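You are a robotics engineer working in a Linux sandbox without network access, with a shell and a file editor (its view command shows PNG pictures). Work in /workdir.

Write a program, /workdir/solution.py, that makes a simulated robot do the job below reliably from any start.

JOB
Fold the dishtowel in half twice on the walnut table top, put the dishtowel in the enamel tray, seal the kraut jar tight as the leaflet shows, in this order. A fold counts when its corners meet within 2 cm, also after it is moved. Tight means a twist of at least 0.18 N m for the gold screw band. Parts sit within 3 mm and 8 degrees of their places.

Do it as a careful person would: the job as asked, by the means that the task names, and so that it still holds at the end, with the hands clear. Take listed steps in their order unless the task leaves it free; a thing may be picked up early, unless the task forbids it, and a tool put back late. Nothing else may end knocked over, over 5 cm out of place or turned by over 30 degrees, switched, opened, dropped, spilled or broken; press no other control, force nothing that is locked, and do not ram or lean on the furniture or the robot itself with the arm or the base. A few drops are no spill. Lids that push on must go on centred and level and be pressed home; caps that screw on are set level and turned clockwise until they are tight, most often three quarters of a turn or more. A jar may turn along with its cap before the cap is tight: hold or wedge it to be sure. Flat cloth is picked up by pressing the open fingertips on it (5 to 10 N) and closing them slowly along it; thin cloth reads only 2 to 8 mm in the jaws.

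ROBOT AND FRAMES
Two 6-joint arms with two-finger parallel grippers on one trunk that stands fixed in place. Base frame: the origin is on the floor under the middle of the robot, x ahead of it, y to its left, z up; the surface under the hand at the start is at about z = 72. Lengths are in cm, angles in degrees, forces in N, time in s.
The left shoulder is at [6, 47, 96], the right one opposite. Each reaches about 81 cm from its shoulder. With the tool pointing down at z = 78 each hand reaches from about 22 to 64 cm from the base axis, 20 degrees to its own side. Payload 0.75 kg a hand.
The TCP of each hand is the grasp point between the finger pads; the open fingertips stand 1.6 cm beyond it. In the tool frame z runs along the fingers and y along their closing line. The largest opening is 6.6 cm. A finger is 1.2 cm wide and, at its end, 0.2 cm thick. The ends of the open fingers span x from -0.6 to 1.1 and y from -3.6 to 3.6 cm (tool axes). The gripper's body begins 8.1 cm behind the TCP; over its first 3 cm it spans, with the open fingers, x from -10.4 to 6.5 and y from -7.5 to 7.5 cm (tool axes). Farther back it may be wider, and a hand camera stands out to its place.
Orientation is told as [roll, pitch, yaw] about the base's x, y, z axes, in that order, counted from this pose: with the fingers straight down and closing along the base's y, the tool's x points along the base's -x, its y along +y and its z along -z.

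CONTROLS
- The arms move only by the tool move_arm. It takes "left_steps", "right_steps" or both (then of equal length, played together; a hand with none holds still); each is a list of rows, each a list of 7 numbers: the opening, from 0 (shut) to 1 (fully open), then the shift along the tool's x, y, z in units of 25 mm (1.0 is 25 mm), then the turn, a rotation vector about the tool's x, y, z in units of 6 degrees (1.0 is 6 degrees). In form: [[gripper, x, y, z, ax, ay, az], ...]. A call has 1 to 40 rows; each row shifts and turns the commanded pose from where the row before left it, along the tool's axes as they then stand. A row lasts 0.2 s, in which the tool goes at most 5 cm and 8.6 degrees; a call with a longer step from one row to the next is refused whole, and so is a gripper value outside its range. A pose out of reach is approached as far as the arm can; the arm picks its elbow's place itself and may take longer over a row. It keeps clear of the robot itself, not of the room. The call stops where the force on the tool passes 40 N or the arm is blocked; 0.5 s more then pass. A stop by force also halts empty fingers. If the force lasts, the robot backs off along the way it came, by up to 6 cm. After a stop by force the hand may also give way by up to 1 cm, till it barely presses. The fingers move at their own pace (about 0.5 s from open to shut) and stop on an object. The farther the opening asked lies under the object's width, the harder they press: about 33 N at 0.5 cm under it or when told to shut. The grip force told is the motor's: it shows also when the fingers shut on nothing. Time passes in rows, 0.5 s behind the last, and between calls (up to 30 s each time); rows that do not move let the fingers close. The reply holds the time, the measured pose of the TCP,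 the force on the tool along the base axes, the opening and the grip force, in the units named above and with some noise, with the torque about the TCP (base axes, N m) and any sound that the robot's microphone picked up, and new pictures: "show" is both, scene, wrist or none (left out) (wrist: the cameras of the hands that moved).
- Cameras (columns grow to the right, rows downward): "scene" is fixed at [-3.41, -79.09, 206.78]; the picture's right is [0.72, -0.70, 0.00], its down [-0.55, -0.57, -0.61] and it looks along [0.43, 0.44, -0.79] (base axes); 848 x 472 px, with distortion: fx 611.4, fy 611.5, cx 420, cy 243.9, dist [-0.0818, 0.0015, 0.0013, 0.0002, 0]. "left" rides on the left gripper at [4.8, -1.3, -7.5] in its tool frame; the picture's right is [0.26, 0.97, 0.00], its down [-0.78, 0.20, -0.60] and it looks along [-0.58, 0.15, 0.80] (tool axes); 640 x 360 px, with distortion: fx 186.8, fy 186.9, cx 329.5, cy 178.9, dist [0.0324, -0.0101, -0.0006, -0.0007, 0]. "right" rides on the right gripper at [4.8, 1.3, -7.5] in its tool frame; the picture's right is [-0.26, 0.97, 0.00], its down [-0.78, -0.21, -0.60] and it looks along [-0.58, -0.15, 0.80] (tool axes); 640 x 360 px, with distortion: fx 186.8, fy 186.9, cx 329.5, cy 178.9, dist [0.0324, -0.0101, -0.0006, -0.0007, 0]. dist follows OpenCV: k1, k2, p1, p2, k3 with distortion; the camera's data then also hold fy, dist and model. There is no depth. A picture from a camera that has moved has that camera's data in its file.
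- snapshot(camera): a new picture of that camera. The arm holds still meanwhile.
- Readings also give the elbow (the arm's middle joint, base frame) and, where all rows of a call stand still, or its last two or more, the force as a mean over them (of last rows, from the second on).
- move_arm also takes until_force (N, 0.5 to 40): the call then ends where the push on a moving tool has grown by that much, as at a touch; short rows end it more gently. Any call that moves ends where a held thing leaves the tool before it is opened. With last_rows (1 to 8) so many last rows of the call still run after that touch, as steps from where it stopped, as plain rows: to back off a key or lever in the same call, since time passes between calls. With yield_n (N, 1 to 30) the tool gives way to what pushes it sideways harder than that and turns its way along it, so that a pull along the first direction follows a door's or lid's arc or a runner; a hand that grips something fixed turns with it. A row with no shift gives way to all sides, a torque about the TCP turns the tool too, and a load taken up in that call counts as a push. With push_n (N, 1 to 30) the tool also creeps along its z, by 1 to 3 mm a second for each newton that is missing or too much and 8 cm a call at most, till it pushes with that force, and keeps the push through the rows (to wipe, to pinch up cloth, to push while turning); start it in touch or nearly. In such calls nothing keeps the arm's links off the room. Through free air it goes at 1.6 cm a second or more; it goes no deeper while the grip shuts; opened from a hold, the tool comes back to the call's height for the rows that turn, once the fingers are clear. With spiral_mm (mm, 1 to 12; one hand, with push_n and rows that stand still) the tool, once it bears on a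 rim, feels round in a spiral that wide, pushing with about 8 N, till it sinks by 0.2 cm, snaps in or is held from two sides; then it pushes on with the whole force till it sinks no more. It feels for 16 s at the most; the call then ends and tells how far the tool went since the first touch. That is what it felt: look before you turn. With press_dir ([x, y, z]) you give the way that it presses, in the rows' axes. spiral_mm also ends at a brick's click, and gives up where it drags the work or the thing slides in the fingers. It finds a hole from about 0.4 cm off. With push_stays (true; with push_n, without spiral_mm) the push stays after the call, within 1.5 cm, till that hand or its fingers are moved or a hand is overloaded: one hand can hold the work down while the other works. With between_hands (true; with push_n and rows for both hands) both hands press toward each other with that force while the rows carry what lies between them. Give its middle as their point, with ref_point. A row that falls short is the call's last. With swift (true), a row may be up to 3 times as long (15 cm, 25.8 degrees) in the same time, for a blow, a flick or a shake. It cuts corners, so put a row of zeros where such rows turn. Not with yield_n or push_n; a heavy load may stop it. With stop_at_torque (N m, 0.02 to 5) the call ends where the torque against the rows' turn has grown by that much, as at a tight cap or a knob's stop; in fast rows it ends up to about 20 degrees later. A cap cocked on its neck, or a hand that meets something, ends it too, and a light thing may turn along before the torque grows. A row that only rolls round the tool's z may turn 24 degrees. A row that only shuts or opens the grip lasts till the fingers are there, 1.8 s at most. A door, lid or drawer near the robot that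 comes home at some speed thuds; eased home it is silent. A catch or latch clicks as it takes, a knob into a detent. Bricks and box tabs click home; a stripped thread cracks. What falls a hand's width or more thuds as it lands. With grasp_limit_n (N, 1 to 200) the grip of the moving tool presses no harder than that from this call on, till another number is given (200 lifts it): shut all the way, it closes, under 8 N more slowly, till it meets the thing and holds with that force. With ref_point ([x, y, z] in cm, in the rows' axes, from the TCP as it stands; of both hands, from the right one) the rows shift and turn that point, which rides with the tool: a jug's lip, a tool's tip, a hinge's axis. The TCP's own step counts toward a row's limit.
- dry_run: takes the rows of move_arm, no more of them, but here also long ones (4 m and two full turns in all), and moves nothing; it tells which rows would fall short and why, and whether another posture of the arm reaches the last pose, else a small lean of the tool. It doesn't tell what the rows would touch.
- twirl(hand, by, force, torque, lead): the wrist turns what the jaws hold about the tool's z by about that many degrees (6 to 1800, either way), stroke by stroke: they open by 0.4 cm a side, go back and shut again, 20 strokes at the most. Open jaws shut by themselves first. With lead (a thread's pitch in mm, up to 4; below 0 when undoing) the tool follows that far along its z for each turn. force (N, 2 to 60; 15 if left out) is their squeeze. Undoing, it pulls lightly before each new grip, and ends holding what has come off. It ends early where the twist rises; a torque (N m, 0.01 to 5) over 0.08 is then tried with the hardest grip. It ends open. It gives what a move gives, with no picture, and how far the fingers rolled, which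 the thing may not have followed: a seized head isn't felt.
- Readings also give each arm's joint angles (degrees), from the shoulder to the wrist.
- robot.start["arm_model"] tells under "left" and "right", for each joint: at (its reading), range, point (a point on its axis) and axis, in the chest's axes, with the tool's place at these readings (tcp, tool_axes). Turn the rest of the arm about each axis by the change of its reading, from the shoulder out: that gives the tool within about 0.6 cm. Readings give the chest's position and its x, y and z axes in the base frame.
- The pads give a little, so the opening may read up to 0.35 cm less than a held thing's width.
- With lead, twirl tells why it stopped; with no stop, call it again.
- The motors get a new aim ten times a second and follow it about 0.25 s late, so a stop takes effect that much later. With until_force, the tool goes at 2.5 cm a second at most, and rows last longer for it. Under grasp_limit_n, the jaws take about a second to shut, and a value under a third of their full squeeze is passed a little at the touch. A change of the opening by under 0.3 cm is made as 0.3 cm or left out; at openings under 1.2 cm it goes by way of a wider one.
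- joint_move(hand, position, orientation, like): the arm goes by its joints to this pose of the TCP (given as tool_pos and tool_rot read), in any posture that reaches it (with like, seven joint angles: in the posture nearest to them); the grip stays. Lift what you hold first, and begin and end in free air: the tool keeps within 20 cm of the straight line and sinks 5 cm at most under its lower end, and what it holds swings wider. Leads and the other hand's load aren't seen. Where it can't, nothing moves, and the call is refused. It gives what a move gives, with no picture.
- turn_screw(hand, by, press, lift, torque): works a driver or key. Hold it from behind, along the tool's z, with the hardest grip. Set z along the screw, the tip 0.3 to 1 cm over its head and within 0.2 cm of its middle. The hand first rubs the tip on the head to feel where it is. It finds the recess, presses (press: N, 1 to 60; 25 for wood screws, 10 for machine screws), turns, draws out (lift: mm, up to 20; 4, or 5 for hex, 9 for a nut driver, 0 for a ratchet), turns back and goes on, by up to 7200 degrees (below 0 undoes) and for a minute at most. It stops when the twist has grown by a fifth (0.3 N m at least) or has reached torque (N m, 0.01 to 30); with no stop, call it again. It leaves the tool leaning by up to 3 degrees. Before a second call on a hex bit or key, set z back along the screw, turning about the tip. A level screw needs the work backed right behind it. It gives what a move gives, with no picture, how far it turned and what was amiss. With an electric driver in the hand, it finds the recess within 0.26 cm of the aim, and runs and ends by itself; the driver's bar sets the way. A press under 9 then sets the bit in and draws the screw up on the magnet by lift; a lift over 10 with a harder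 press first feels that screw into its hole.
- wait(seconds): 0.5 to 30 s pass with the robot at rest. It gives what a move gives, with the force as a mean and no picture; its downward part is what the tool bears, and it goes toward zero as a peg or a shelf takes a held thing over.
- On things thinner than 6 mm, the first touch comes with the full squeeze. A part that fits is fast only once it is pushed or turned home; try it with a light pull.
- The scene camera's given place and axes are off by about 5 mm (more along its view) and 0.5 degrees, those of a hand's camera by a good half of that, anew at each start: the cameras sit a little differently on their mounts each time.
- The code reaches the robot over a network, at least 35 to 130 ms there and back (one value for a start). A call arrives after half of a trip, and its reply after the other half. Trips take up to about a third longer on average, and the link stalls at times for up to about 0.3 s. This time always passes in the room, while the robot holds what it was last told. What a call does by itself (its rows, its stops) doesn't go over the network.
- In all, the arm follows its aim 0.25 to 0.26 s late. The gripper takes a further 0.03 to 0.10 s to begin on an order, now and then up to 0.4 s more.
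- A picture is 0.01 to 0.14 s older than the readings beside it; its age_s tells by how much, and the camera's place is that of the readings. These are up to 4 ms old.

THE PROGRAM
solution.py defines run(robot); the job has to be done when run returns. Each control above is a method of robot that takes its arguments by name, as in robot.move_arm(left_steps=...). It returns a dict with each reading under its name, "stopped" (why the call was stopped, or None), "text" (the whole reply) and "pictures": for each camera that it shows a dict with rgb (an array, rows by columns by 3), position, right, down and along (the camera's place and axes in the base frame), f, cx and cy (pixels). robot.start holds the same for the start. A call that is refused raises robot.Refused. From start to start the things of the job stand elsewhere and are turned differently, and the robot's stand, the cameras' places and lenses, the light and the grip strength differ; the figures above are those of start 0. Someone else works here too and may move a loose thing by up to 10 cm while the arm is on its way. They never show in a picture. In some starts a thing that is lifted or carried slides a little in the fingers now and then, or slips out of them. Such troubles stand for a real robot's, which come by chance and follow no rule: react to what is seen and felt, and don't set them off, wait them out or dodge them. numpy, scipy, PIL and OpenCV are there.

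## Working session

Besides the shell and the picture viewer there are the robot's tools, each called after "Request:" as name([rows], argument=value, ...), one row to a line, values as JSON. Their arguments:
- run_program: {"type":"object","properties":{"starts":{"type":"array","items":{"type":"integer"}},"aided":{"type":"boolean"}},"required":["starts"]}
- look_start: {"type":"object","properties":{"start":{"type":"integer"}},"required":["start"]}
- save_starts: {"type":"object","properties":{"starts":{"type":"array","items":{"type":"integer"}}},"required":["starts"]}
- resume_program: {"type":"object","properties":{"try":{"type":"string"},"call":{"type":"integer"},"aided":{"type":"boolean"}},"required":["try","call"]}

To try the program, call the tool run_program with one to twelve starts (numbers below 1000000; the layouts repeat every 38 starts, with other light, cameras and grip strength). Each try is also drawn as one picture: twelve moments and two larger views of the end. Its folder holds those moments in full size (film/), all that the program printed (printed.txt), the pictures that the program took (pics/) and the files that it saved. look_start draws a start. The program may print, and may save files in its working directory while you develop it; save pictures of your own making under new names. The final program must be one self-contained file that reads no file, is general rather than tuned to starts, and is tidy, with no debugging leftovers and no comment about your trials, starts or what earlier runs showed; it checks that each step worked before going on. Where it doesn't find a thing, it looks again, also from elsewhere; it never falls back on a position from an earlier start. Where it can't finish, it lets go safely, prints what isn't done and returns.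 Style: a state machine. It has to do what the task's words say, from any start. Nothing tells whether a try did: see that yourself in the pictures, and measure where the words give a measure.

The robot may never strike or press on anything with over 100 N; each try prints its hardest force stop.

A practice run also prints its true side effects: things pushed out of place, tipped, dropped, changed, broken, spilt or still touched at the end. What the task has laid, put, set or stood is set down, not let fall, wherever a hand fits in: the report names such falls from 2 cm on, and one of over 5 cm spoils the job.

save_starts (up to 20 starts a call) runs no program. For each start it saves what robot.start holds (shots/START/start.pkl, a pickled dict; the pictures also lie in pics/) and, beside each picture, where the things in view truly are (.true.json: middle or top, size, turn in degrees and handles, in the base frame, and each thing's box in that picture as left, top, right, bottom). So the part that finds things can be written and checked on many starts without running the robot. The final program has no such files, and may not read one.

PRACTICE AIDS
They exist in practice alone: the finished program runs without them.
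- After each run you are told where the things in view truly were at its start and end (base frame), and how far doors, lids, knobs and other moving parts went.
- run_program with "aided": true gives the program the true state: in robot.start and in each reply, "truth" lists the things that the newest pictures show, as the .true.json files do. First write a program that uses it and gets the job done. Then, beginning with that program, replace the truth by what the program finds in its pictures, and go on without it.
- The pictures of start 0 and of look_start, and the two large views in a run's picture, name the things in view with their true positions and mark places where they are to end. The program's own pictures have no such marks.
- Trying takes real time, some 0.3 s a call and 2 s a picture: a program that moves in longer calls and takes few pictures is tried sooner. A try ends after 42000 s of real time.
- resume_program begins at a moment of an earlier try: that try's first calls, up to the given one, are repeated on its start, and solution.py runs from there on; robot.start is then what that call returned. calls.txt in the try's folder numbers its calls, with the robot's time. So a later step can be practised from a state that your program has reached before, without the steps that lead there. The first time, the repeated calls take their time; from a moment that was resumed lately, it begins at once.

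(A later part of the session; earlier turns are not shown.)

```bash
cd /workdir && cat src/f_hand.py
```

```text
# ---------------------------------------------------------------- handling the round things

GRIPS = {       # radius, the stretch of the body's height that the fingertips may take, and the force
    "jar": (2.55, 10.2, 11.2, 200), "weight": (0.475, 0.95, 2.0, 20), "gasket": (2.55, 0.05, 0.4, 14),
    "lid": (1.19, 1.1, 2.0, 20), "band": (2.88, 0.8, 1.5, 200), "bung": (1.1, 1.15, 1.6, 12),
    "chamber": (1.6, 2.0, 3.6, 16), "bell": (0.95, 2.2, 2.7, 10), "cap": (1.9, 0.4, 1.2, 14),
}
OVERVIEW = ((33, 18), (31, 36), (35, 53), (52, 53), (66, 47), (49, 35), (64, 28), (50, 16))
FARTHER = ((50, -4), (34, -4))


def grip_width(load):
    """A ring that is off to one side of the jaws is held by its wall."""
    return 2 * GRIPS[load.name][0] if abs(load.middle[1]) < 1.5 else load.radius - load.rings[0, 0]


def grip_opening(load):
    return min(grip_width(load) + 1.4, JAWS)


def nominal_load(name, slant, deeper=0.0, aside=0.0):
    """A body in the frame of a tool that grips it at this angle to its axis."""
    _, low, high, _ = GRIPS[name]
    axis = UP @ tool_axes(0, slant)
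    height = (low + high) / 2 + ((high - low) / 2 - 0.62 * abs(axis[0]) + deeper) * axis[2]
    beyond = (UP - axis * axis[2]) * 0.55 / max(abs(axis[0]), 0.5)
    return Body(name, FINGER * UP - beyond - axis * height + Y * aside, axis)


def bringing(load, target, axes):
    """The tool pose, turned as little as can be from these axes, that has its load at a target."""
    axes = swing(axes @ load.axis, target.axis) @ axes
    return target.foot - axes @ load.foot, axes


class Handler:
    """Moves the hands among the things, and the round things with the left hand."""

    def __init__(self, rig, scene):
        self.rig, self.scene, self.arm = rig, scene, rig.left
        self.load = None        # the body in the left hand, in the tool's frame
        self.close_views = []   # of the body that was last looked for

    def load_of(self, arm):
        return self.load if arm is self.arm else None

    def plan_for(self, arm):
        self.scene.mind_hand(next(other for other in self.rig.arms if other is not arm).goal)

    def hopping(self, way, margins, openings, load):
        """The poses of a way, raised where they would have less room than the margins."""
        lifts, steps = np.zeros(len(way)), np.arange(len(way))
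        for k in steps:
            while lifts[k] < 20:
                lack = margins[k] - min(self.scene.room(raised(way[k], lifts[k]), width, load=load) for width in openings)
                if lack <= 0:
                    break
                lifts[k] += max(lack, 0.5)
        lifts = np.max(lifts - 2.0 * np.maximum(np.abs(steps - steps[:, None]) - 1, 0), 1)
        return [raised(step, lift) for step, lift in zip(way, lifts)]

    def travel(self, arm, pose, opening=None, look=False):
        """Take a hand to a pose, over whatever is in the way."""
        self.plan_for(arm)
        start, opening = arm.goal, arm.opening if opening is None else opening
        load = self.load_of(arm)
        count = int(max(norm(pose[0] - start[0]) / 2.7, arm.turn_to(pose) / 6.4)) + 1
        way, arm.goal = [start] + arm.path(pose, count), start
        if not all(arm.reaches(*step) for step in way[1:-1] if arm.stretch(*step) > 3):
            way[1:-1] = map(arm.true_pose, np.linspace(arm.joints_for(*start, arm.q), arm.joints_for(*pose), count + 1)[1:-1])
            log('by joints') #DEV
        margins = [min(1.5, *(norm(p[:2] - end[:2]) / 2 + norm(turn_of(axes.T @ r)) / 12 - 0.3 for end, axes in (start, pose)))
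                   for p, r in way]
        way = self.hopping(way, margins, [arm.width] if load else [arm.width, opening], load)
        for position, axes in way[1:-1]:
            position -= unit(at_height(position - arm.shoulder, 0)) * max(0, 3 - arm.stretch(position, axes))
        way = way[int(way[0][0][2] == start[0][2]):] + [pose] * int(way[-1][0][2] > pose[0][2] + 0.01)
        plans = {arm: [(*step, opening) for step in way]}
        return self.rig.move_and_look(plans, speed=20)[0] if look else self.rig.move(plans, speed=20, still=1)

    def park(self, arm):
        side = np.sign(arm.shoulder[1])
        self.travel(arm, (np.array([33, 30 * side, 95.0]), tool_axes(-45 * side, 10)), None if self.load_of(arm) else JAWS)

    def viewpoint(self, arm, spot, distance, steep, heading):
        """A pose that sees a spot, as near as can be to this angle from the vertical and this heading."""
        self.plan_for(arm)
        sight = unit((1.8, 0, FINGER) - arm.mount[0])
        options = itertools.product(range(-180, 180, 15), range(-45, 46, 15), (0, 4, 8))
        for spin, lean, more in sorted(options, key=lambda o: abs(o[0]) / 4 + abs(o[1]) + 4 * o[2]):
            axes = tool_axes(heading + spin, steep + lean - angle(sight, UP))
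            pose = spot - axes @ (arm.mount[0] + sight * (distance + more)), axes
            if arm.stretch(*pose) > 4 and self.scene.room(pose, JAWS, load=self.load_of(arm)) > 1.5 and arm.reaches(*pose):
                return pose
        raise Trouble("there is no way to look at " + str(spot.round()))

    def look_at(self, arm, *sight):
        return self.travel(arm, self.viewpoint(arm, *sight), None if self.load_of(arm) else JAWS, look=True)

    def overview(self, spots=OVERVIEW):
        return [self.look_at(self.arm, np.array([x, y, TABLE]), 27, 5, 100 if x > 45 and y > 5 else 60 * (y > 5)) for x, y in spots]

    def look_for(self, name, distance, span):
        """Search two views of the place where a body was. Returns whether it is within the span of there."""
        spot, poses = self.scene.bodies[name].middle, []
        for spin in (60, -15):
            with contextlib.suppress(Trouble):
                poses.append(self.viewpoint(self.arm, spot, distance, 22, bearing(spot - self.arm.shoulder) + spin))
        self.close_views = [self.travel(self.arm, pose, JAWS, look=True) for pose in poses]
        return bool(poses) and self.scene.search(name, self.close_views, (spot - span, spot + span), SURE)

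    def inspect(self, name):
        """Look at a body from close by, and search for it if it is not where it was."""
        bodies = self.scene.bodies
        for attempt in range(2):
            if last := bodies.get(name):
                if self.look_for(name, 16, 8) or self.look_for(name, 25, 20):
                    if norm(bodies[name].middle - last.middle) > 3:
                        self.look_for(name, 16, 8)
                    return bodies[name]
                del bodies[name]
            if attempt or not self.scene.search(name, self.overview(OVERVIEW + FARTHER), WHOLE_AREA):
                raise Trouble(f"the {name} is not to be found")

    def strain(self, load, pose):
        """By how much the arm is too straight: there its friction reads as a force that stops it."""
        return max(0, (11 if load.name == "jar" else 5.5) - self.arm.stretch(*pose))

    def best_pose(self, load, target, heading, without=(), least_room=0.0):
        """A roomy and reachable tool pose that has a load at a target, near a heading; or None."""
        self.plan_for(self.arm)
        frame = turn(UP * bearing(target.axis)) @ turn(Y * target.lean)
        opening, options = grip_opening(load), []
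        for spin in range(0, 360, 12):
            pose = bringing(load, target, frame @ tool_axes(spin) @ swing(load.axis, -UP))
            if angle(pose[1][:, 2], -UP) < 62 and abs(pose[1][2, 1]) < 0.3 and self.arm.stretch(*pose) > 2.5:
                room = min(self.scene.room(raised(pose, lift), opening, (load.name, *without)) for lift in (0, 4))
                cost = abs(wrap(bearing(np.cross(pose[1][:, 1], UP)) - heading)) / 90 - 3 * min(room, 0.6)
                cost += self.strain(load, pose) / 4
                options += [(cost, pose)] * bool(room > least_room)
        return next((pose for _, pose in sorted(options, key=lambda option: option[0])
                     if self.arm.reaches(*pose) and self.arm.reaches(*raised(pose, 4))), None)

    def grasps(self, body, limit=180, without=(), least_room=0.0):
        """Ways to pick a body up, as pairs of the load that it makes and the tool's pose; the best first."""
        found, slants = [], sorted({0, *range(-180, 181, 10), *range(-45, 46, 10)})
        bites = [(0, 0)]
        if body.name == "gasket" and body.bottom() > TABLE + 1.7:
            bites, without = [(0.5, 0), (0.2, 0), (0, 0)], (*without, "peg")
        elif body.name == "gasket":     # off its peg it is too soft to be gripped across
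            bites = [(-0.4, -body.rings[0, :2].mean())]
        for slant, (deeper, aside) in itertools.product(slants, bites):
            if abs(slant) <= limit and abs(abs(slant) - body.lean) <= 50:
                load = nominal_load(body.name, slant, deeper, aside)
                if pose := self.best_pose(load, body, bearing(body.middle - self.arm.shoulder) + 30, without, least_room):
                    found.append((abs(slant) + 7 * self.strain(load, pose) - 80 * deeper, load, pose))
        return [grasp[1:] for grasp in sorted(found, key=lambda grasp: grasp[0])]

    def pick(self, load, pose):
        """Pick a body up and hold it just clear of where it was."""
        rig, arm, name = self.rig, self.arm, load.name
        body, width = self.scene.bodies[name], grip_width(load)
        hover = body.hull()[:, 2].max() + 1.2 - (pose[0] + FINGER * pose[1][:, 2])[2]
        view = self.travel(arm, raised(pose, hover), grip_opening(load), look=True)
        others, slack = self.scene.others(), (1, 1, 0.08) + ((1, 1, 5) if 12 < body.lean < 168 else (0.1, 0.1, 0.1))
        body = body.aligned([view], others, 0.8).fitted([view], others, slack)
        log('low look', describe(body)) #DEV
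        if body.merit < (0.15 if name == "jar" else 0.35):
            raise Trouble(f"the {name} is no longer there")
        pose = bringing(load, body, pose[1])
        rig.move({arm: [raised(pose, hover - 0.6)]}, speed=6, still=1)
        rig.settle([arm], 0.15, 2)
        rig.move({arm: [pose]}, speed=5, still=1)
        rig.settle([arm], 0.08, 3)
        if width < 0.5:
            rig.move({arm: [(*raised(pose, -0.6), None, -2 * UP)]}, speed=2, free=False, still=1)
        self.load = body.seen_from(arm.pose)
        log('at grasp', round(arm.error(), 2), self.load.foot, arm.force) #DEV
        self.load = self.load.moved(Y * (load.middle - self.load.middle)[1])
        del self.scene.bodies[name]
        rig.grip([arm], 0, 0, grasp_limit_n=GRIPS[name][3])
        log('gripped', arm.width) #DEV
        if not width / 2 < arm.width < width + 0.3:
            self.release()
            raise Trouble(f"the {name} is not in the fingers")

    def holds(self):
        if self.rig.stopped:        # a stop halts the fingers too
            self.rig.grip([self.arm], 0, 0)
        return self.arm.width > grip_width(self.load) / 2

    def held(self):
        return self.load.carried(self.arm.pose)

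    def measure_load(self, views):
        """Fit the load to the views; it may have slid in the fingers."""
        name, frame, others = self.load.name, self.arm.pose[1], self.scene.others()
        fit = self.held().fitted(views, others, (0.1, 0.1, 0.1, 0.5, 1.5, 0.5), (3, 2, 2, 1.5, 1.5), frame)
        if fit.merit < 0.75:
            guesses = [self.held().moved(0, turn(frame[:, 1] * lean)).aligned(views, others, 1.0, frame[:, [0, 2, 1]])
                       for lean in (range(-32, 33, 8) if name == "chamber" else (0, -6, 6))]
            slid = max(guesses, key=lambda guess: guess.merit).fitted(views, others, (0.5, 0.1, 0.5, 1, 3, 1), frame=frame)
            fit = slid if slid.merit > fit.merit + 0.06 + 0.01 * min(angle(slid.axis, fit.axis), 10) else fit
        self.load = fit.seen_from(self.arm.pose)
        log('load', self.load.foot, self.load.axis, 'merit', round(fit.merit, 2), 'w', self.arm.width, describe(fit)) #DEV
        if not self.holds():
            raise Trouble(f"the {name} has slipped out")

    def release(self, gap=1.2):
        """Open the fingers and draw the hand up."""
        opening = min(max(self.arm.width, grip_width(self.load)) + gap, JAWS)
        self.scene.bodies[self.load.name], self.load = self.held(), None
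        self.rig.grip([self.arm], opening, opening)
        self.rig.move({self.arm: [raised(self.arm.pose, 1.0)]}, speed=4, free=False)
        self.rig.move({self.arm: [raised(self.arm.goal, 3.5)]}, speed=8, still=1)

    def free_spots(self, body, avoid):
        """Places on the table within easy reach and away from a point, the best first."""
        spots = grid((max(self.scene.near_edge + 5, 28), 12), (58, 46), 2.0, TABLE + 0.5).reshape(-1, 3)
        gaps, reach = self.scene.gaps(spots, (body.name,)), norm((spots - self.arm.shoulder)[:, :2])
        cost = 0.05 * norm(spots - body.middle) + np.maximum(7 - gaps, 0) + 0.3 * np.maximum(np.abs(reach - 42) - 7, 0)
        cost += 0.6 * np.maximum(16 - norm(spots - avoid), 0)
        return spots[np.argsort(cost)[:9:3]]

    def relay(self, body, avoid):
        """Put a body down at a handier place away from a point: upright, or else so that it can be stood up next."""
        shoulder, spots = self.arm.shoulder, self.free_spots(body, avoid)
        targets = [Body(body.name, spot, turn(np.cross(UP, toward(bearing(spot - shoulder) + spin)) * lean) @ UP).resting(TABLE)
                   for lean in ((0,) if body.lean < 45 else (0, 90) if body.lean < 120 else (90, 100))
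                   for spin in ((180, 120, -120, 90, -90, 0) if lean else (0,)) for spot in spots]
        for least_room in (0, -0.5):
            for target, (load, pose) in itertools.product(targets, self.grasps(body, least_room=least_room)):
                if abs(angle(load.axis, -UP) - target.lean) < 51:
                    down = self.best_pose(load, target, bearing(target.foot - shoulder), (), least_room)
                    if down and (target.lean < 1 or least_room or self.grasps(target, 60)):
                        self.pick(load, pose)
                        return self.put_down(target, down[1])
        raise Trouble(f"there is no way to move the {body.name}")

    def lift(self):
        self.measure_load(self.rig.move_and_look({self.arm: [raised(self.arm.goal, 1.8)]}, speed=5))

    def put_down(self, target, axes):
        self.lift()
        self.measure_load([self.travel(self.arm, raised(bringing(self.load, target, axes), 1.5), look=True)])
        pose = bringing(self.load, target, axes)
        self.rig.move({self.arm: [raised(pose, 0.3)]}, speed=5, still=1)
        self.rig.settle([self.arm], 0.1, 2)
        self.rig.move({self.arm: [(*raised(pose, -0.1), None, -UP)]}, speed=3, free=False, still=1)
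        self.release()

    def set_aside(self):
        """Put down what is in the left hand, or give it up if it has slipped out."""
        if not self.load:
            return
        body, jar = self.held(), self.scene.bodies.get("jar")
        if self.holds() and body.name == "jar":
            self.rig.move({self.arm: [raised(self.arm.pose, TABLE - body.bottom())]}, speed=2, free=False, still=2, may_stop=True)
        elif self.holds() and not (jar and norm((body.foot - jar.foot)[:2]) < 1):
            return self.put_down(Body(body.name, self.free_spots(body, body.foot)[0], body.axis).resting(TABLE), self.arm.goal[1])
        self.release()
        self.scene.bodies[body.name] = body.resting(TABLE)

    def jar_route(self):
        """Points along a way among the things to a place where both hands can work at the jar."""
        jar = self.scene.bodies["jar"]
        points = grid((self.scene.near_edge + 6, -8), (78, 50), 1.0, TABLE + 1.2)
        index, points = np.arange(points[..., 0].size).reshape(points.shape[:2]), points.reshape(-1, 3)
        gaps = self.scene.gaps(points, ("jar",)) - jar.radius
        reach = norm((points - self.arm.shoulder)[:, :2])
        toll = np.interp(gaps, (0.3, 0.7, 2), (40, 6, 1)) + np.interp(reach, (58, 70, 74), (0, 2, 200))
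        a, b = np.hstack([[index[:-1, 1:-1].ravel(), np.roll(index, (-i, -j), (0, 1))[:-1, 1:-1].ravel()]
                          for i, j in ((0, 1), (1, 0), (1, 1), (1, -1))])
        graph = sparse.csr_matrix(((toll[a] + toll[b]) / 2 * norm(points[a] - points[b]), (a, b)), (len(points),) * 2)
        way, previous = sparse.csgraph.dijkstra(graph, False, norm(points - jar.foot).argmin(), True)
        cost = (0.03 * way + np.maximum(reach - 49, 0) ** 2 / 4 + np.maximum(8 - gaps, 0) ** 2 / 3 + 0.3 * np.maximum(points[:, 0] - 46, 0)
                + 0.5 * np.maximum(norm((points - self.rig.right.shoulder)[:, :2]) - 72, 0))
        route = [cost.argmin()]
        while previous[route[0]] >= 0:
            route.insert(0, previous[route[0]])
        return ndimage.uniform_filter1d(np.vstack([jar.foot, points[route]]), 3, 0, mode="nearest")

    def move_jar(self):
        rig, arm, jar = self.rig, self.arm, self.inspect("jar")
        route = self.jar_route()
        for name in PARTS:
            if name in self.scene.bodies and norm((self.scene.bodies[name].middle - route[-1])[:2]) < 11 and name != "gasket":
                self.relay(self.inspect(name), route[-1])
        route = self.jar_route()
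        log('route', route[0], route[-1], len(route)) #DEV
        for load, pose in self.grasps(jar, 50):
            way = [bringing(load, Body("jar", at_height(point, jar.foot[2])), pose[1]) for point in route[::-2][::-1]]
            if all(arm.reaches(*raised(step, 4)) and self.scene.room(step, JAWS, ("jar",)) > 0.5 for step in way):
                break
        else:
            raise Trouble("there is no way to move the jar")
        self.pick(load, pose)
        down = at_height(way[-1][0], arm.goal[0][2]), arm.goal[1]
        way = [(at_height(position, down[0][2] + 0.7), down[1]) for position, _ in [arm.goal] + way]
        way = [(*step, None, 6 * UP) for step in self.hopping(way, [0.4] * len(way), [arm.width], self.load)]
        log('jar lifts', max(w[0][2] for w in way) - down[0][2]) #DEV
        rig.move({arm: way[:1]}, speed=3, free=False, still=1)
        log('jar up', arm.pose[0] - arm.goal[0]) #DEV
        rig.move({arm: way[1:]}, speed=9, free=False, still=1)
        log('jar there', arm.pose[0] - arm.goal[0], arm.width, arm.force) #DEV
        rig.move({arm: [(*down, None, -UP)]}, speed=2, free=False, still=2)
        self.release()
```

```bash
cd /workdir && cat src/i_job.py && cat src/a_base.py
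```

```text
# ---------------------------------------------------------------- the state machine

TASKS = ["fold the dishtowel once", "fold it a second time", "lay it in the tray", "seal the jar"]
MOST_TROUBLES = 5       # for one state of the towel's work, or for one part of the jar


class Job:
    """Each state is a method that returns the next state. A state that meets trouble is followed by its remedy."""

    def __init__(self, robot):
        self.rig, self.scene = Rig(robot), Scene()
        self.handler = Handler(self.rig, self.scene)
        self.folder, self.sealer = Folder(self.handler), Sealer(self.handler)
        self.views, self.undone, self.afresh, self.troubles = [], list(TASKS), False, collections.Counter()
        self.props = set()      # parts that the towel rests against; it would fall in a heap if they were taken away

    def remedy(self, state):
        return {
            self.survey: self.survey, self.find_parts: self.find_parts,
            self.find_towel: self.look_for_towel, self.look_for_towel: self.look_for_towel,
            self.make_room: self.drop_and_make_room, self.drop_and_make_room: self.drop_and_make_room,
            self.reach_towel: self.look_for_towel, self.pinch_towel: self.smooth_towel, self.smooth_towel: self.smooth_towel,
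            self.fold_once: self.fold_anew, self.take_end: self.take_end_again, self.take_end_again: self.take_end_again,
            self.fold_again: self.check_packet,
            self.check_packet: self.check_packet, self.stage_packet: self.check_packet, self.lay_in_tray: self.check_packet,
            self.check_tray: self.check_tray, self.place_jar: self.place_jar, self.locate_jar: self.locate_jar,
            self.fetch: self.regain_part, self.line_up: self.regain_part, self.insert: self.regain_part,
            self.regain_part: self.regain_part, self.screw: self.leave_band, self.finish: self.redo_part,
            self.withdraw: self.withdraw,
        }.get(state, self.give_up)

    @property
    def step(self):
        return len(self.undone), len(self.sealer.stack)

    def run(self):
        state = self.survey
        state = getattr(self, getattr(self, 'first', 'survey')) #DEV
        while state:
            log('STATE', state.__name__) #DEV
            try:
                state = state()
            except (Trouble, self.rig.robot.Refused, ValueError, LookupError, cv2.error) as trouble:
                print(f"{state.__name__}: {trouble}")
                log('TROUBLE', state.__name__, trouble, '' if isinstance(trouble, Trouble) else traceback.format_exc()) #DEV
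                self.troubles[self.step] += 1
                if state == self.give_up:
                    break
                state = self.remedy(state) if self.troubles[self.step] <= MOST_TROUBLES else self.give_up
                state = on_trouble(self, state) #DEV
        print("Not done: " + "; ".join(self.undone) if self.undone else "The job is done.")

    def done(self, task):
        self.undone = [other for other in self.undone if other != TASKS[task]]

    def free_hand(self, arm):
        """Open a hand that is at the towel, and raise it."""
        self.rig.grip([arm], JAWS, JAWS)
        if arm.pose[0][2] < TABLE + 12:
            self.rig.move({arm: [eased(arm, raised(arm.pose, 8))]}, speed=8, free=False, may_stop=True)

    # Looking round

    def survey(self):
        self.views += survey(self.rig)
        features = calibrate(self.rig.arms, self.views)
        for arm in self.rig.arms:
            balance_white(arm, self.views)
            arm.goal = arm.pose
        self.scene.near_edge = find_near_edge(self.views)
        self.scene.boxes |= find_leaflet(features)
        self.scene.add_tray(self.views)
        return self.find_parts

    def find_parts(self):
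        self.handler.park(self.rig.right)
        views = self.handler.overview()
        for name in SHAPES:
            if not self.scene.search(name, views):
                self.scene.search(name, views + self.views)
            log(describe(self.scene.bodies[name]) if name in self.scene.bodies else 'MISSING ' + name) #DEV
        self.scene.add_board(views)
        if "jar" not in self.scene.bodies:
            raise Trouble("the jar is not to be seen")
        return self.find_towel

    def find_towel(self):
        self.folder.find(self.views)
        return self.make_room

    def look_for_towel(self):
        self.views = []
        for arm in self.rig.arms:
            self.free_hand(arm)
        for arm, side in zip(self.rig.arms, (1, -1)):
            self.views += [self.folder.look_down(arm, np.array([x, 12 * side, 0]), 28) for x in (36, 54)]
            self.handler.park(arm)
        return self.find_towel

    # The towel

    def make_room(self):
        """Move the nearest part away for as long as one is on the towel or the folding has no room."""
        towel, bodies = self.folder.patch, self.scene.bodies
        area = Box(above(towel.middle, 0), (LENGTH, WIDTH, 0), turn(UP * towel.heading))
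        gap, name = min((area.distance(bodies[name].hull()).min(), name) for name in PARTS if name in bodies and name not in self.props)
        if gap > np.interp(self.troubles[self.step], (1, 2, 3, 4), (1.0, 0.05, 0.05, -10)) and self.folder.plan():
            return self.reach_towel
        if gap > 7:
            raise Trouble("there is no room to fold the towel")
        log('clearing', name, round(gap, 1)) #DEV
        self.handler.park(self.rig.right)
        body = self.handler.inspect(name)
        if self.folder.leans_on(body, self.handler.close_views):
            log('props the towel') #DEV
            self.props.add(name)
            if self.folder.plan():
                return self.make_room
        self.scene.boxes["towel"] = Box(area.middle - 8 * X, (LENGTH + 4, WIDTH + 20, 0), area.axes)
        try:
            self.handler.relay(body, self.handler.jar_route()[-1])
        finally:
            del self.scene.boxes["towel"]
        return self.make_room

    def drop_and_make_room(self):
        self.handler.set_aside()
        return self.make_room

    def reach_towel(self):
        self.folder.draw_near()
        self.folder.hover()
        return self.pinch_towel

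    def pinch_towel(self):
        self.folder.pinch()
        return self.fold_once

    def smooth_towel(self):
        for arm in self.rig.arms:
            self.free_hand(arm)
        self.folder.smooth()
        self.look_for_towel()
        return self.find_towel()

    def fold_once(self):
        self.folder.lay_strip()
        self.done(0)
        return self.take_end

    def fold_anew(self):
        return self.fold_once if min(arm.width for arm in self.rig.arms) > 0.1 else self.look_for_towel

    def take_end(self):
        self.folder.get_under()
        self.folder.take_end()
        return self.fold_again

    def take_end_again(self):
        self.free_hand(self.rig.right)
        self.folder.get_under_again()
        self.folder.take_end()
        return self.fold_again

    def fold_again(self):
        self.folder.turn_over()
        return self.check_packet

    def check_packet(self):
        if self.rig.right.opening < JAWS or self.rig.right.pose[0][2] < TABLE + 5:
            self.free_hand(self.rig.right)
        packet = self.folder.find_packet()
        if abs(packet.length - LENGTH / 2) < 2.5 and abs(packet.breadth - BREADTH) < 2.5:
            self.done(1)
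        return self.check_tray if self.folder.in_tray() else self.stage_packet

    def stage_packet(self):
        self.folder.bring_beside_tray()
        return self.lay_in_tray

    def lay_in_tray(self):
        self.folder.scoop()
        self.folder.drag_in()
        return self.check_tray

    def check_tray(self):
        self.folder.find_packet(0.4)
        if self.folder.in_tray():
            self.done(2)
        self.handler.park(self.rig.right)
        return self.place_jar

    # The jar

    def place_jar(self):
        self.handler.set_aside()
        self.handler.move_jar()
        return self.locate_jar

    def locate_jar(self):
        self.sealer.locate()
        return self.fetch

    def fetch(self):
        self.afresh = False
        self.sealer.fetch()
        return self.line_up

    def line_up(self):
        self.sealer.line_up(self.afresh)
        return self.insert

    def insert(self):
        self.sealer.insert()
        if self.sealer.part == "band":
            return self.screw
        self.sealer.let_go()
        return self.finish

    def regain_part(self):
        """Lift the part for a new try, or find out where it has gone."""
        if self.handler.load and self.handler.holds():
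            self.sealer.back_off()
            self.afresh = True
            return self.line_up
        self.handler.set_aside()
        return self.fetch if self.sealer.part in self.scene.bodies else self.finish

    def screw(self):
        return self.finish if self.sealer.screw() else self.screw

    def leave_band(self):
        if self.handler.load:
            self.sealer.let_go()
        return self.screw

    def finish(self):
        self.sealer.finish()
        if len(self.sealer.stack) < len(SHAPES):
            return self.fetch
        self.done(3)
        return self.withdraw

    def redo_part(self):
        """Go on screwing a band that is on the jar; take any other part anew."""
        return self.screw if self.sealer.part == "band" and "band" in self.scene.bodies else self.fetch

    # The end

    def withdraw(self):
        for arm in self.rig.arms:
            self.handler.park(arm)

    def give_up(self):
        with contextlib.suppress(Trouble):
            self.handler.set_aside()
        for arm in self.rig.arms:
            self.free_hand(arm)


def run(robot):
    Job(robot).run()
"""Fold a dishtowel twice, lay it in the tray, and seal the kraut jar with its airlock lid.

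Lengths are in cm and angles in degrees. A pose is a pair (position, axes as columns).
"""
import collections
import contextlib
import functools
import itertools

import cv2
import numpy as np
from scipy import ndimage, optimize, sparse

X, Y, UP = np.eye(3)
TABLE = 72.0
FINGER = 1.6        # from the TCP to the fingertips
JAWS = 6.6          # largest opening
JOINTS = [0, 1, 3, 4, 5, 6]
POINTING_DOWN = np.diag([-1.0, 1.0, -1.0])
FINGER_SECTIONS = np.array([        # corners of a finger's cross sections, from its inner face
    [[-half, 0, z], [half, 0, z], [half, thick, z], [-half, thick, z]]
    for z, half, thick in ((1.6, 0.62, 0.25), (0, 0.9, 0.8), (-2.8, 1.5, 2.2), (-3.8, 2.2, 4.0), (-8, 2.4, 4.3))])


class Trouble(Exception):
    """A step did not work."""


# ---------------------------------------------------------------- geometry

def norm(v):
    return np.linalg.norm(v, axis=-1)


def unit(v):
    v = np.asarray(v, float)
    return v / np.maximum(norm(v), 1e-12)[..., None]


def turn(vector):
    """Rotation matrix of a rotation vector."""
    return cv2.Rodrigues(np.radians(np.asarray(vector, float)))[0]


def turn_of(matrix):
    """Rotation vector of a rotation matrix."""
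    half = (matrix - matrix.T)[[2, 0, 1], [1, 2, 0]] / 2
    cosine = (np.trace(matrix) - 1) / 2
    if cosine < -0.99:
        return np.degrees(cv2.Rodrigues(np.ascontiguousarray(matrix))[0].ravel())
    return unit(half) * np.degrees(np.arctan2(norm(half), cosine))


def angle(a, b):
    return np.degrees(np.arccos(np.clip(np.sum(unit(a) * unit(b), -1), -1, 1)))


def swing(a, b):
    """The smallest rotation that takes direction a to direction b."""
    return turn(unit(np.cross(a, b) + 1e-9 * Y) * angle(a, b))


def bearing(v):
    return np.degrees(np.arctan2(v[1], v[0]))


def toward(heading):
    return turn(UP * heading) @ X


def wrap(degrees, period=360):
    return (degrees + period / 2) % period - period / 2


def at_height(point, z):
    return np.array([point[0], point[1], z], float)


def tool_axes(heading, tilt=0.0, roll=0.0):
    """Fingers down with the camera behind them, then tipped forward along the heading."""
    return turn(UP * heading) @ turn(-Y * tilt) @ turn(X * roll) @ POINTING_DOWN


def grid(low, high, step, z):
    """Points over a rectangle of the plane at height z, x along the rows and y along the columns."""
    xs, ys = (np.arange(low[k], high[k], step) for k in (0, 1))
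    return np.stack(np.meshgrid(xs, ys, [z], indexing="ij"), -1)[:, :, 0]


def box_distance(beyond):
    """Signed distance from a box, given how far points lie beyond its faces."""
    return norm(np.maximum(beyond, 0)) + np.minimum(beyond.max(-1), 0)


def raised(pose, height):
    return pose[0] + UP * height, pose[1]


def cross_matrix(v):
    return np.cross(np.eye(3), v[..., None, :])


# ---------------------------------------------------------------- arms

class Arm:
    """Kinematics of one arm, with its calibration and an estimate of its joints' friction.

    A joint moves only once its command leads it by more than its friction holds. The lead
    needed is the middle of that dead band plus or minus its half width; both are tracked.
    """

    STIFFNESS = np.array([300.0, 300, 300, 60, 60, 60])     # N cm per degree
    HALF_BAND = np.array([0.16, 0.0, 0.45, 0.18, 0.25, 0.16])
    FINE_GAIN = np.array([4.0, 22, 6, 2, 2.5, 1.5])         # lead per degree still to go

    def __init__(self, name, reading):
        self.name = name
        model = reading["arm_model"][name]
        chest = np.round(reading["chest position"], 1)
        self.home = np.array(model["at"])[JOINTS]
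        self.limits = np.array(model["range"])[JOINTS]
        self.pivots = np.array(model["point"])[JOINTS] + chest
        self.hinges = unit(np.array(model["axis"])[JOINTS])
        self.tool = np.array(model["tcp"]) + chest, turn(turn_of(np.array(model["tool_axes"]).T))
        self.shoulder = self.pivots[1]
        self.hand = np.sign(self.hinges[0, 2])          # the arms are mirror images
        self.wrist_length = norm(self.tool[0] - self.pivots[4])
        self.span = norm(self.pivots[2] - self.shoulder) + norm(self.pivots[4] - self.pivots[2])
        self.offsets, self.sag, self.white = np.zeros(6), np.zeros(6), np.ones(3)
        self.band = np.zeros((6, 2))
        self.band_doubt = np.tile(np.diag([0.5, 0.04]) ** 2, (6, 1, 1))
        self.read(reading)
        self.opening = self.width
        self.forget_command()
        camera = reading["pictures"][name]
        position, axes = self.command
        self.mount = (axes.T @ (camera["position"] - position), axes.T @ camera_axes(camera))

    def forward(self, q):
        """Tool pose and Jacobian (per degree) for joint angles q."""
        axes, shift, hinges, pivots = np.eye(3), np.zeros(3), [], []
        for hinge, pivot, change in zip(self.hinges, self.pivots, q - self.home):
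            hinges.append(axes @ hinge)
            pivots.append(axes @ pivot + shift)
            step = turn(hinge * change)
            shift = shift + axes @ (pivot - step @ pivot)
            axes = axes @ step
        position, hinges = axes @ self.tool[0] + shift, np.array(hinges)
        levers = np.radians(np.cross(hinges, position - np.array(pivots)))
        return position, axes @ self.tool[1], np.vstack([levers.T, hinges.T])

    def inverse(self, position, axes, q):
        for _ in range(60):
            p, r, jacobian = self.forward(q)
            error = np.r_[position - p, turn_of(axes @ r.T)]
            if np.abs(error).max() < 1e-3:
                break
            step = np.linalg.solve(jacobian.T @ jacobian + 1e-5 * np.eye(6), jacobian.T @ error)
            q = q + step * min(1, 15 / np.abs(step).max())
        return q

    def levers(self, q):
        """Lever of the hand's weight about each joint."""
        _, axes, jacobian = self.forward(q)
        return -np.degrees(jacobian[2]) + np.cross(jacobian[3:].T, 11 * axes[:, 2])[:, 2]

    def true_pose(self, q):
        return self.forward(q + self.offsets + self.sag * self.levers(q))[:2]

    def joints_for(self, position, axes, near=None):
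        """Joint readings at which the tool truly has this pose."""
        if near is None:
            near = np.array([0.0, 15, 90, 0, 70, 0])
            near[0] = self.hand * bearing(position - self.wrist_length * axes[:, 2] - self.shoulder)
            upright = swing(axes[:, 2], -UP) @ axes
            near[5] = wrap(near[0] - self.hand * bearing(-upright[:, 0]))
        q = self.inverse(position, axes, near + self.offsets) - self.offsets
        return q - self.sag * self.levers(q)

    def stretch(self, position, axes):
        """How much the arm lacks of being straight."""
        return self.span - norm(position - self.wrist_length * axes[:, 2] - self.shoulder)

    def reaches(self, position, axes, spare=2.5):
        if self.stretch(position, axes) < spare:
            return False
        q = self.joints_for(position, axes)
        return bool(np.all((q > self.limits[:, 0] + 2) & (q < self.limits[:, 1] - 2)) and abs(q[3]) < 110 and q[4] > 18
                    and norm(self.true_pose(q)[0] - position) < 0.1)

    @property
    def pose(self):
        return self.true_pose(self.q)

    def camera_pose(self, q):
        position, axes = self.true_pose(q)
        return position + axes @ self.mount[0], axes @ self.mount[1]

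    def read(self, reading):
        """Take the joint angles, refined by the tool's pose, whose position has finer digits."""
        roll, pitch, yaw = reading[self.name + "_tool_rot"]
        q = np.array(reading[self.name + "_joint angles"])[JOINTS]
        position, axes, jacobian = self.forward(q)
        error = np.r_[reading[self.name + "_tool_pos"] - position, turn_of(tool_axes(yaw, -pitch, roll) @ axes.T)]
        weighted = jacobian.T * [25, 25, 25, 1, 1, 1]
        self.q = q + np.linalg.solve(weighted @ jacobian + np.eye(6), weighted @ error)
        self.width = reading[self.name + "_gripper_width"]
        self.force = np.array(reading.get(self.name + "_mean force", reading[self.name + "_wrist_force"]))
        self.torque = np.array(reading[self.name + "_wrist_torque"])

    def forget_command(self):
        """The robot has made the measured pose its commanded one."""
        self.aim = self.q.copy()
        self.command = self.forward(self.aim)[:2]
        self.goal, self.push = self.pose, np.zeros(3)
        self.band[:, 0] = 0
        self.band_doubt[:, 0, :] = self.band_doubt[:, :, 0] = 0
        self.band_doubt[:, 0, 0] = 0.3 ** 2

    def dead_band(self, q):
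        load = max(self.levers(q)[1], 10)
        middle = self.band[:, 0] + [0, 0.4 - 0.026 * load, 0.05, 0, -0.05, 0]
        half = self.band[:, 1] + self.HALF_BAND + [0, 0.026 * load, 0, 0, 0, 0]
        return middle, np.maximum(half, 0.03)

    def learn_friction(self, before):
        """Kalman update of the dead bands after a move through free air."""
        middle, half = self.dead_band(self.q)
        travel = min(norm(self.q - before), 40)
        self.band_doubt += np.diag([0.04 + 0.008 * travel, 0.001 * travel]) ** 2
        for j in np.flatnonzero(np.abs(self.stroke) > 0.25):
            row = np.array([1, np.sign(self.stroke[j])])
            surprise = self.farthest[j] - self.q[j] - row[1] * half[j] - middle[j]
            gain = self.band_doubt[j] @ row / (row @ self.band_doubt[j] @ row + 0.08 ** 2)
            self.band[j] += gain * surprise
            self.band_doubt[j] -= np.outer(gain, row @ self.band_doubt[j])
        self.band[:, 0] += 0.5 * (np.abs(self.stroke) <= 0.25) * np.clip(self.wanted - self.q, -0.15, 0.15)

    def error(self):
        """How far the fingers are from their goal."""
        (p0, r0), (p1, r1) = self.pose, self.goal
        return norm(p1 - p0) + 2 * np.radians(norm(turn_of(r0.T @ r1)))

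    def split_turn(self, pose):
        """The turn from the goal to a pose, as a swing and a spin that the wrist's range allows."""
        whole, spin = self.goal[1].T @ pose[1], 0.0
        if norm(turn_of(whole)) > (45 if abs(self.q[5]) < 125 else 8):
            spin = self.hand * (self.joints_for(*pose)[5] - self.joints_for(*self.goal)[5])
        return turn_of(whole @ turn(-UP * spin)), spin

    def turn_to(self, pose):
        rest, spin = self.split_turn(pose)
        return norm(rest + UP * spin)

    def path(self, pose, count):
        """Poses on the straight way from the goal to a pose, which becomes the goal."""
        (p0, r0), (p1, r1) = self.goal, pose
        rest, spin = self.split_turn(pose)
        self.goal = np.array(p1, float), r1
        return [(p0 + (p1 - p0) * t, r0 @ turn(rest * t) @ turn(UP * spin * t))
                for t in np.arange(1, count + 1) / count]

    def row_toward(self, aim, opening):
        """The longest allowed row toward these joint angles."""
        self.aim = aim
        position, axes, _ = self.forward(aim)
        shift = self.command[1].T @ (position - self.command[0])
        spin = turn_of(self.command[1].T @ axes)
        share = 1 / max(1, norm(shift) / 4.9, norm(spin) / 8.5)
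        self.arrived = share == 1
        self.command = self.command[0] + self.command[1] @ shift * share, self.command[1] @ turn(spin * share)
        return [float(np.clip(opening / JAWS, 0, 1)), *(shift * share / 2.5).tolist(), *(spin * share / 6).tolist()]

    def rows(self, poses, openings, pushes):
        """Rows that lead each joint by its friction, and by what makes the tool push as asked."""
        rows, q = [], self.q
        self.wanted, self.stroke = self.q, np.zeros(6)
        for pose, opening, push in zip(poses, openings, pushes):
            q = self.joints_for(*pose, q)
            step = q - self.wanted
            self.stroke = np.where(step * self.stroke < -1e-4, 0, self.stroke) + step
            self.wanted = q
            middle, half = self.dead_band(q)
            lead = middle + half * np.tanh(self.FINE_GAIN * self.stroke / half)
            lead += np.degrees(self.forward(q)[2][:3].T @ push) / self.STIFFNESS
            rows.append(self.row_toward(q + lead, opening))
        while not self.arrived:
            rows.append(self.row_toward(self.aim, self.opening))
        self.farthest = self.aim
        return rows

    def stirring_rows(self, point, shift, radius, phase):
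        """Rows that shift a point of the tool and swing it out and back in a level spiral.

        The motion comes mostly from the wrist, so that the big joints keep pressing down.
        """
        position, _, jacobian = self.forward(self.q)
        ease = np.array([0.3, 0, 0.1, 1, 1, 0])
        motion = jacobian[:3] + np.radians(np.cross(jacobian[3:].T, point - position)).T
        joints = ease[:, None] * np.linalg.pinv(motion * ease)
        centre = self.aim + joints @ shift
        offsets = [radius * np.sin(np.pi * step / 18) ** 0.6 * toward(phase + 55 * step) for step in range(1, 18)]
        return [self.row_toward(centre + joints @ offset, self.opening) for offset in offsets + [np.zeros(3)]]

    def rolling_rows(self, degrees, pace):
        """Rows that turn the last joint alone, clockwise as seen from behind the hand."""
        count, spin = int(np.ceil(abs(degrees) / pace)), turn(UP * degrees)
        self.command, self.goal = (self.command[0], self.command[1] @ spin), (self.goal[0], self.goal[1] @ spin)
        self.aim = self.inverse(*self.command, self.aim + np.eye(6)[5] * self.hand * degrees)
        return [[float(self.opening / JAWS), 0, 0, 0, 0, 0, float(degrees / count / 6)]] * count

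    def resting_row(self):
        """A row that takes the lead off the joints, which would else creep on."""
        return self.row_toward(self.wanted + self.dead_band(self.wanted)[0], self.opening)
```

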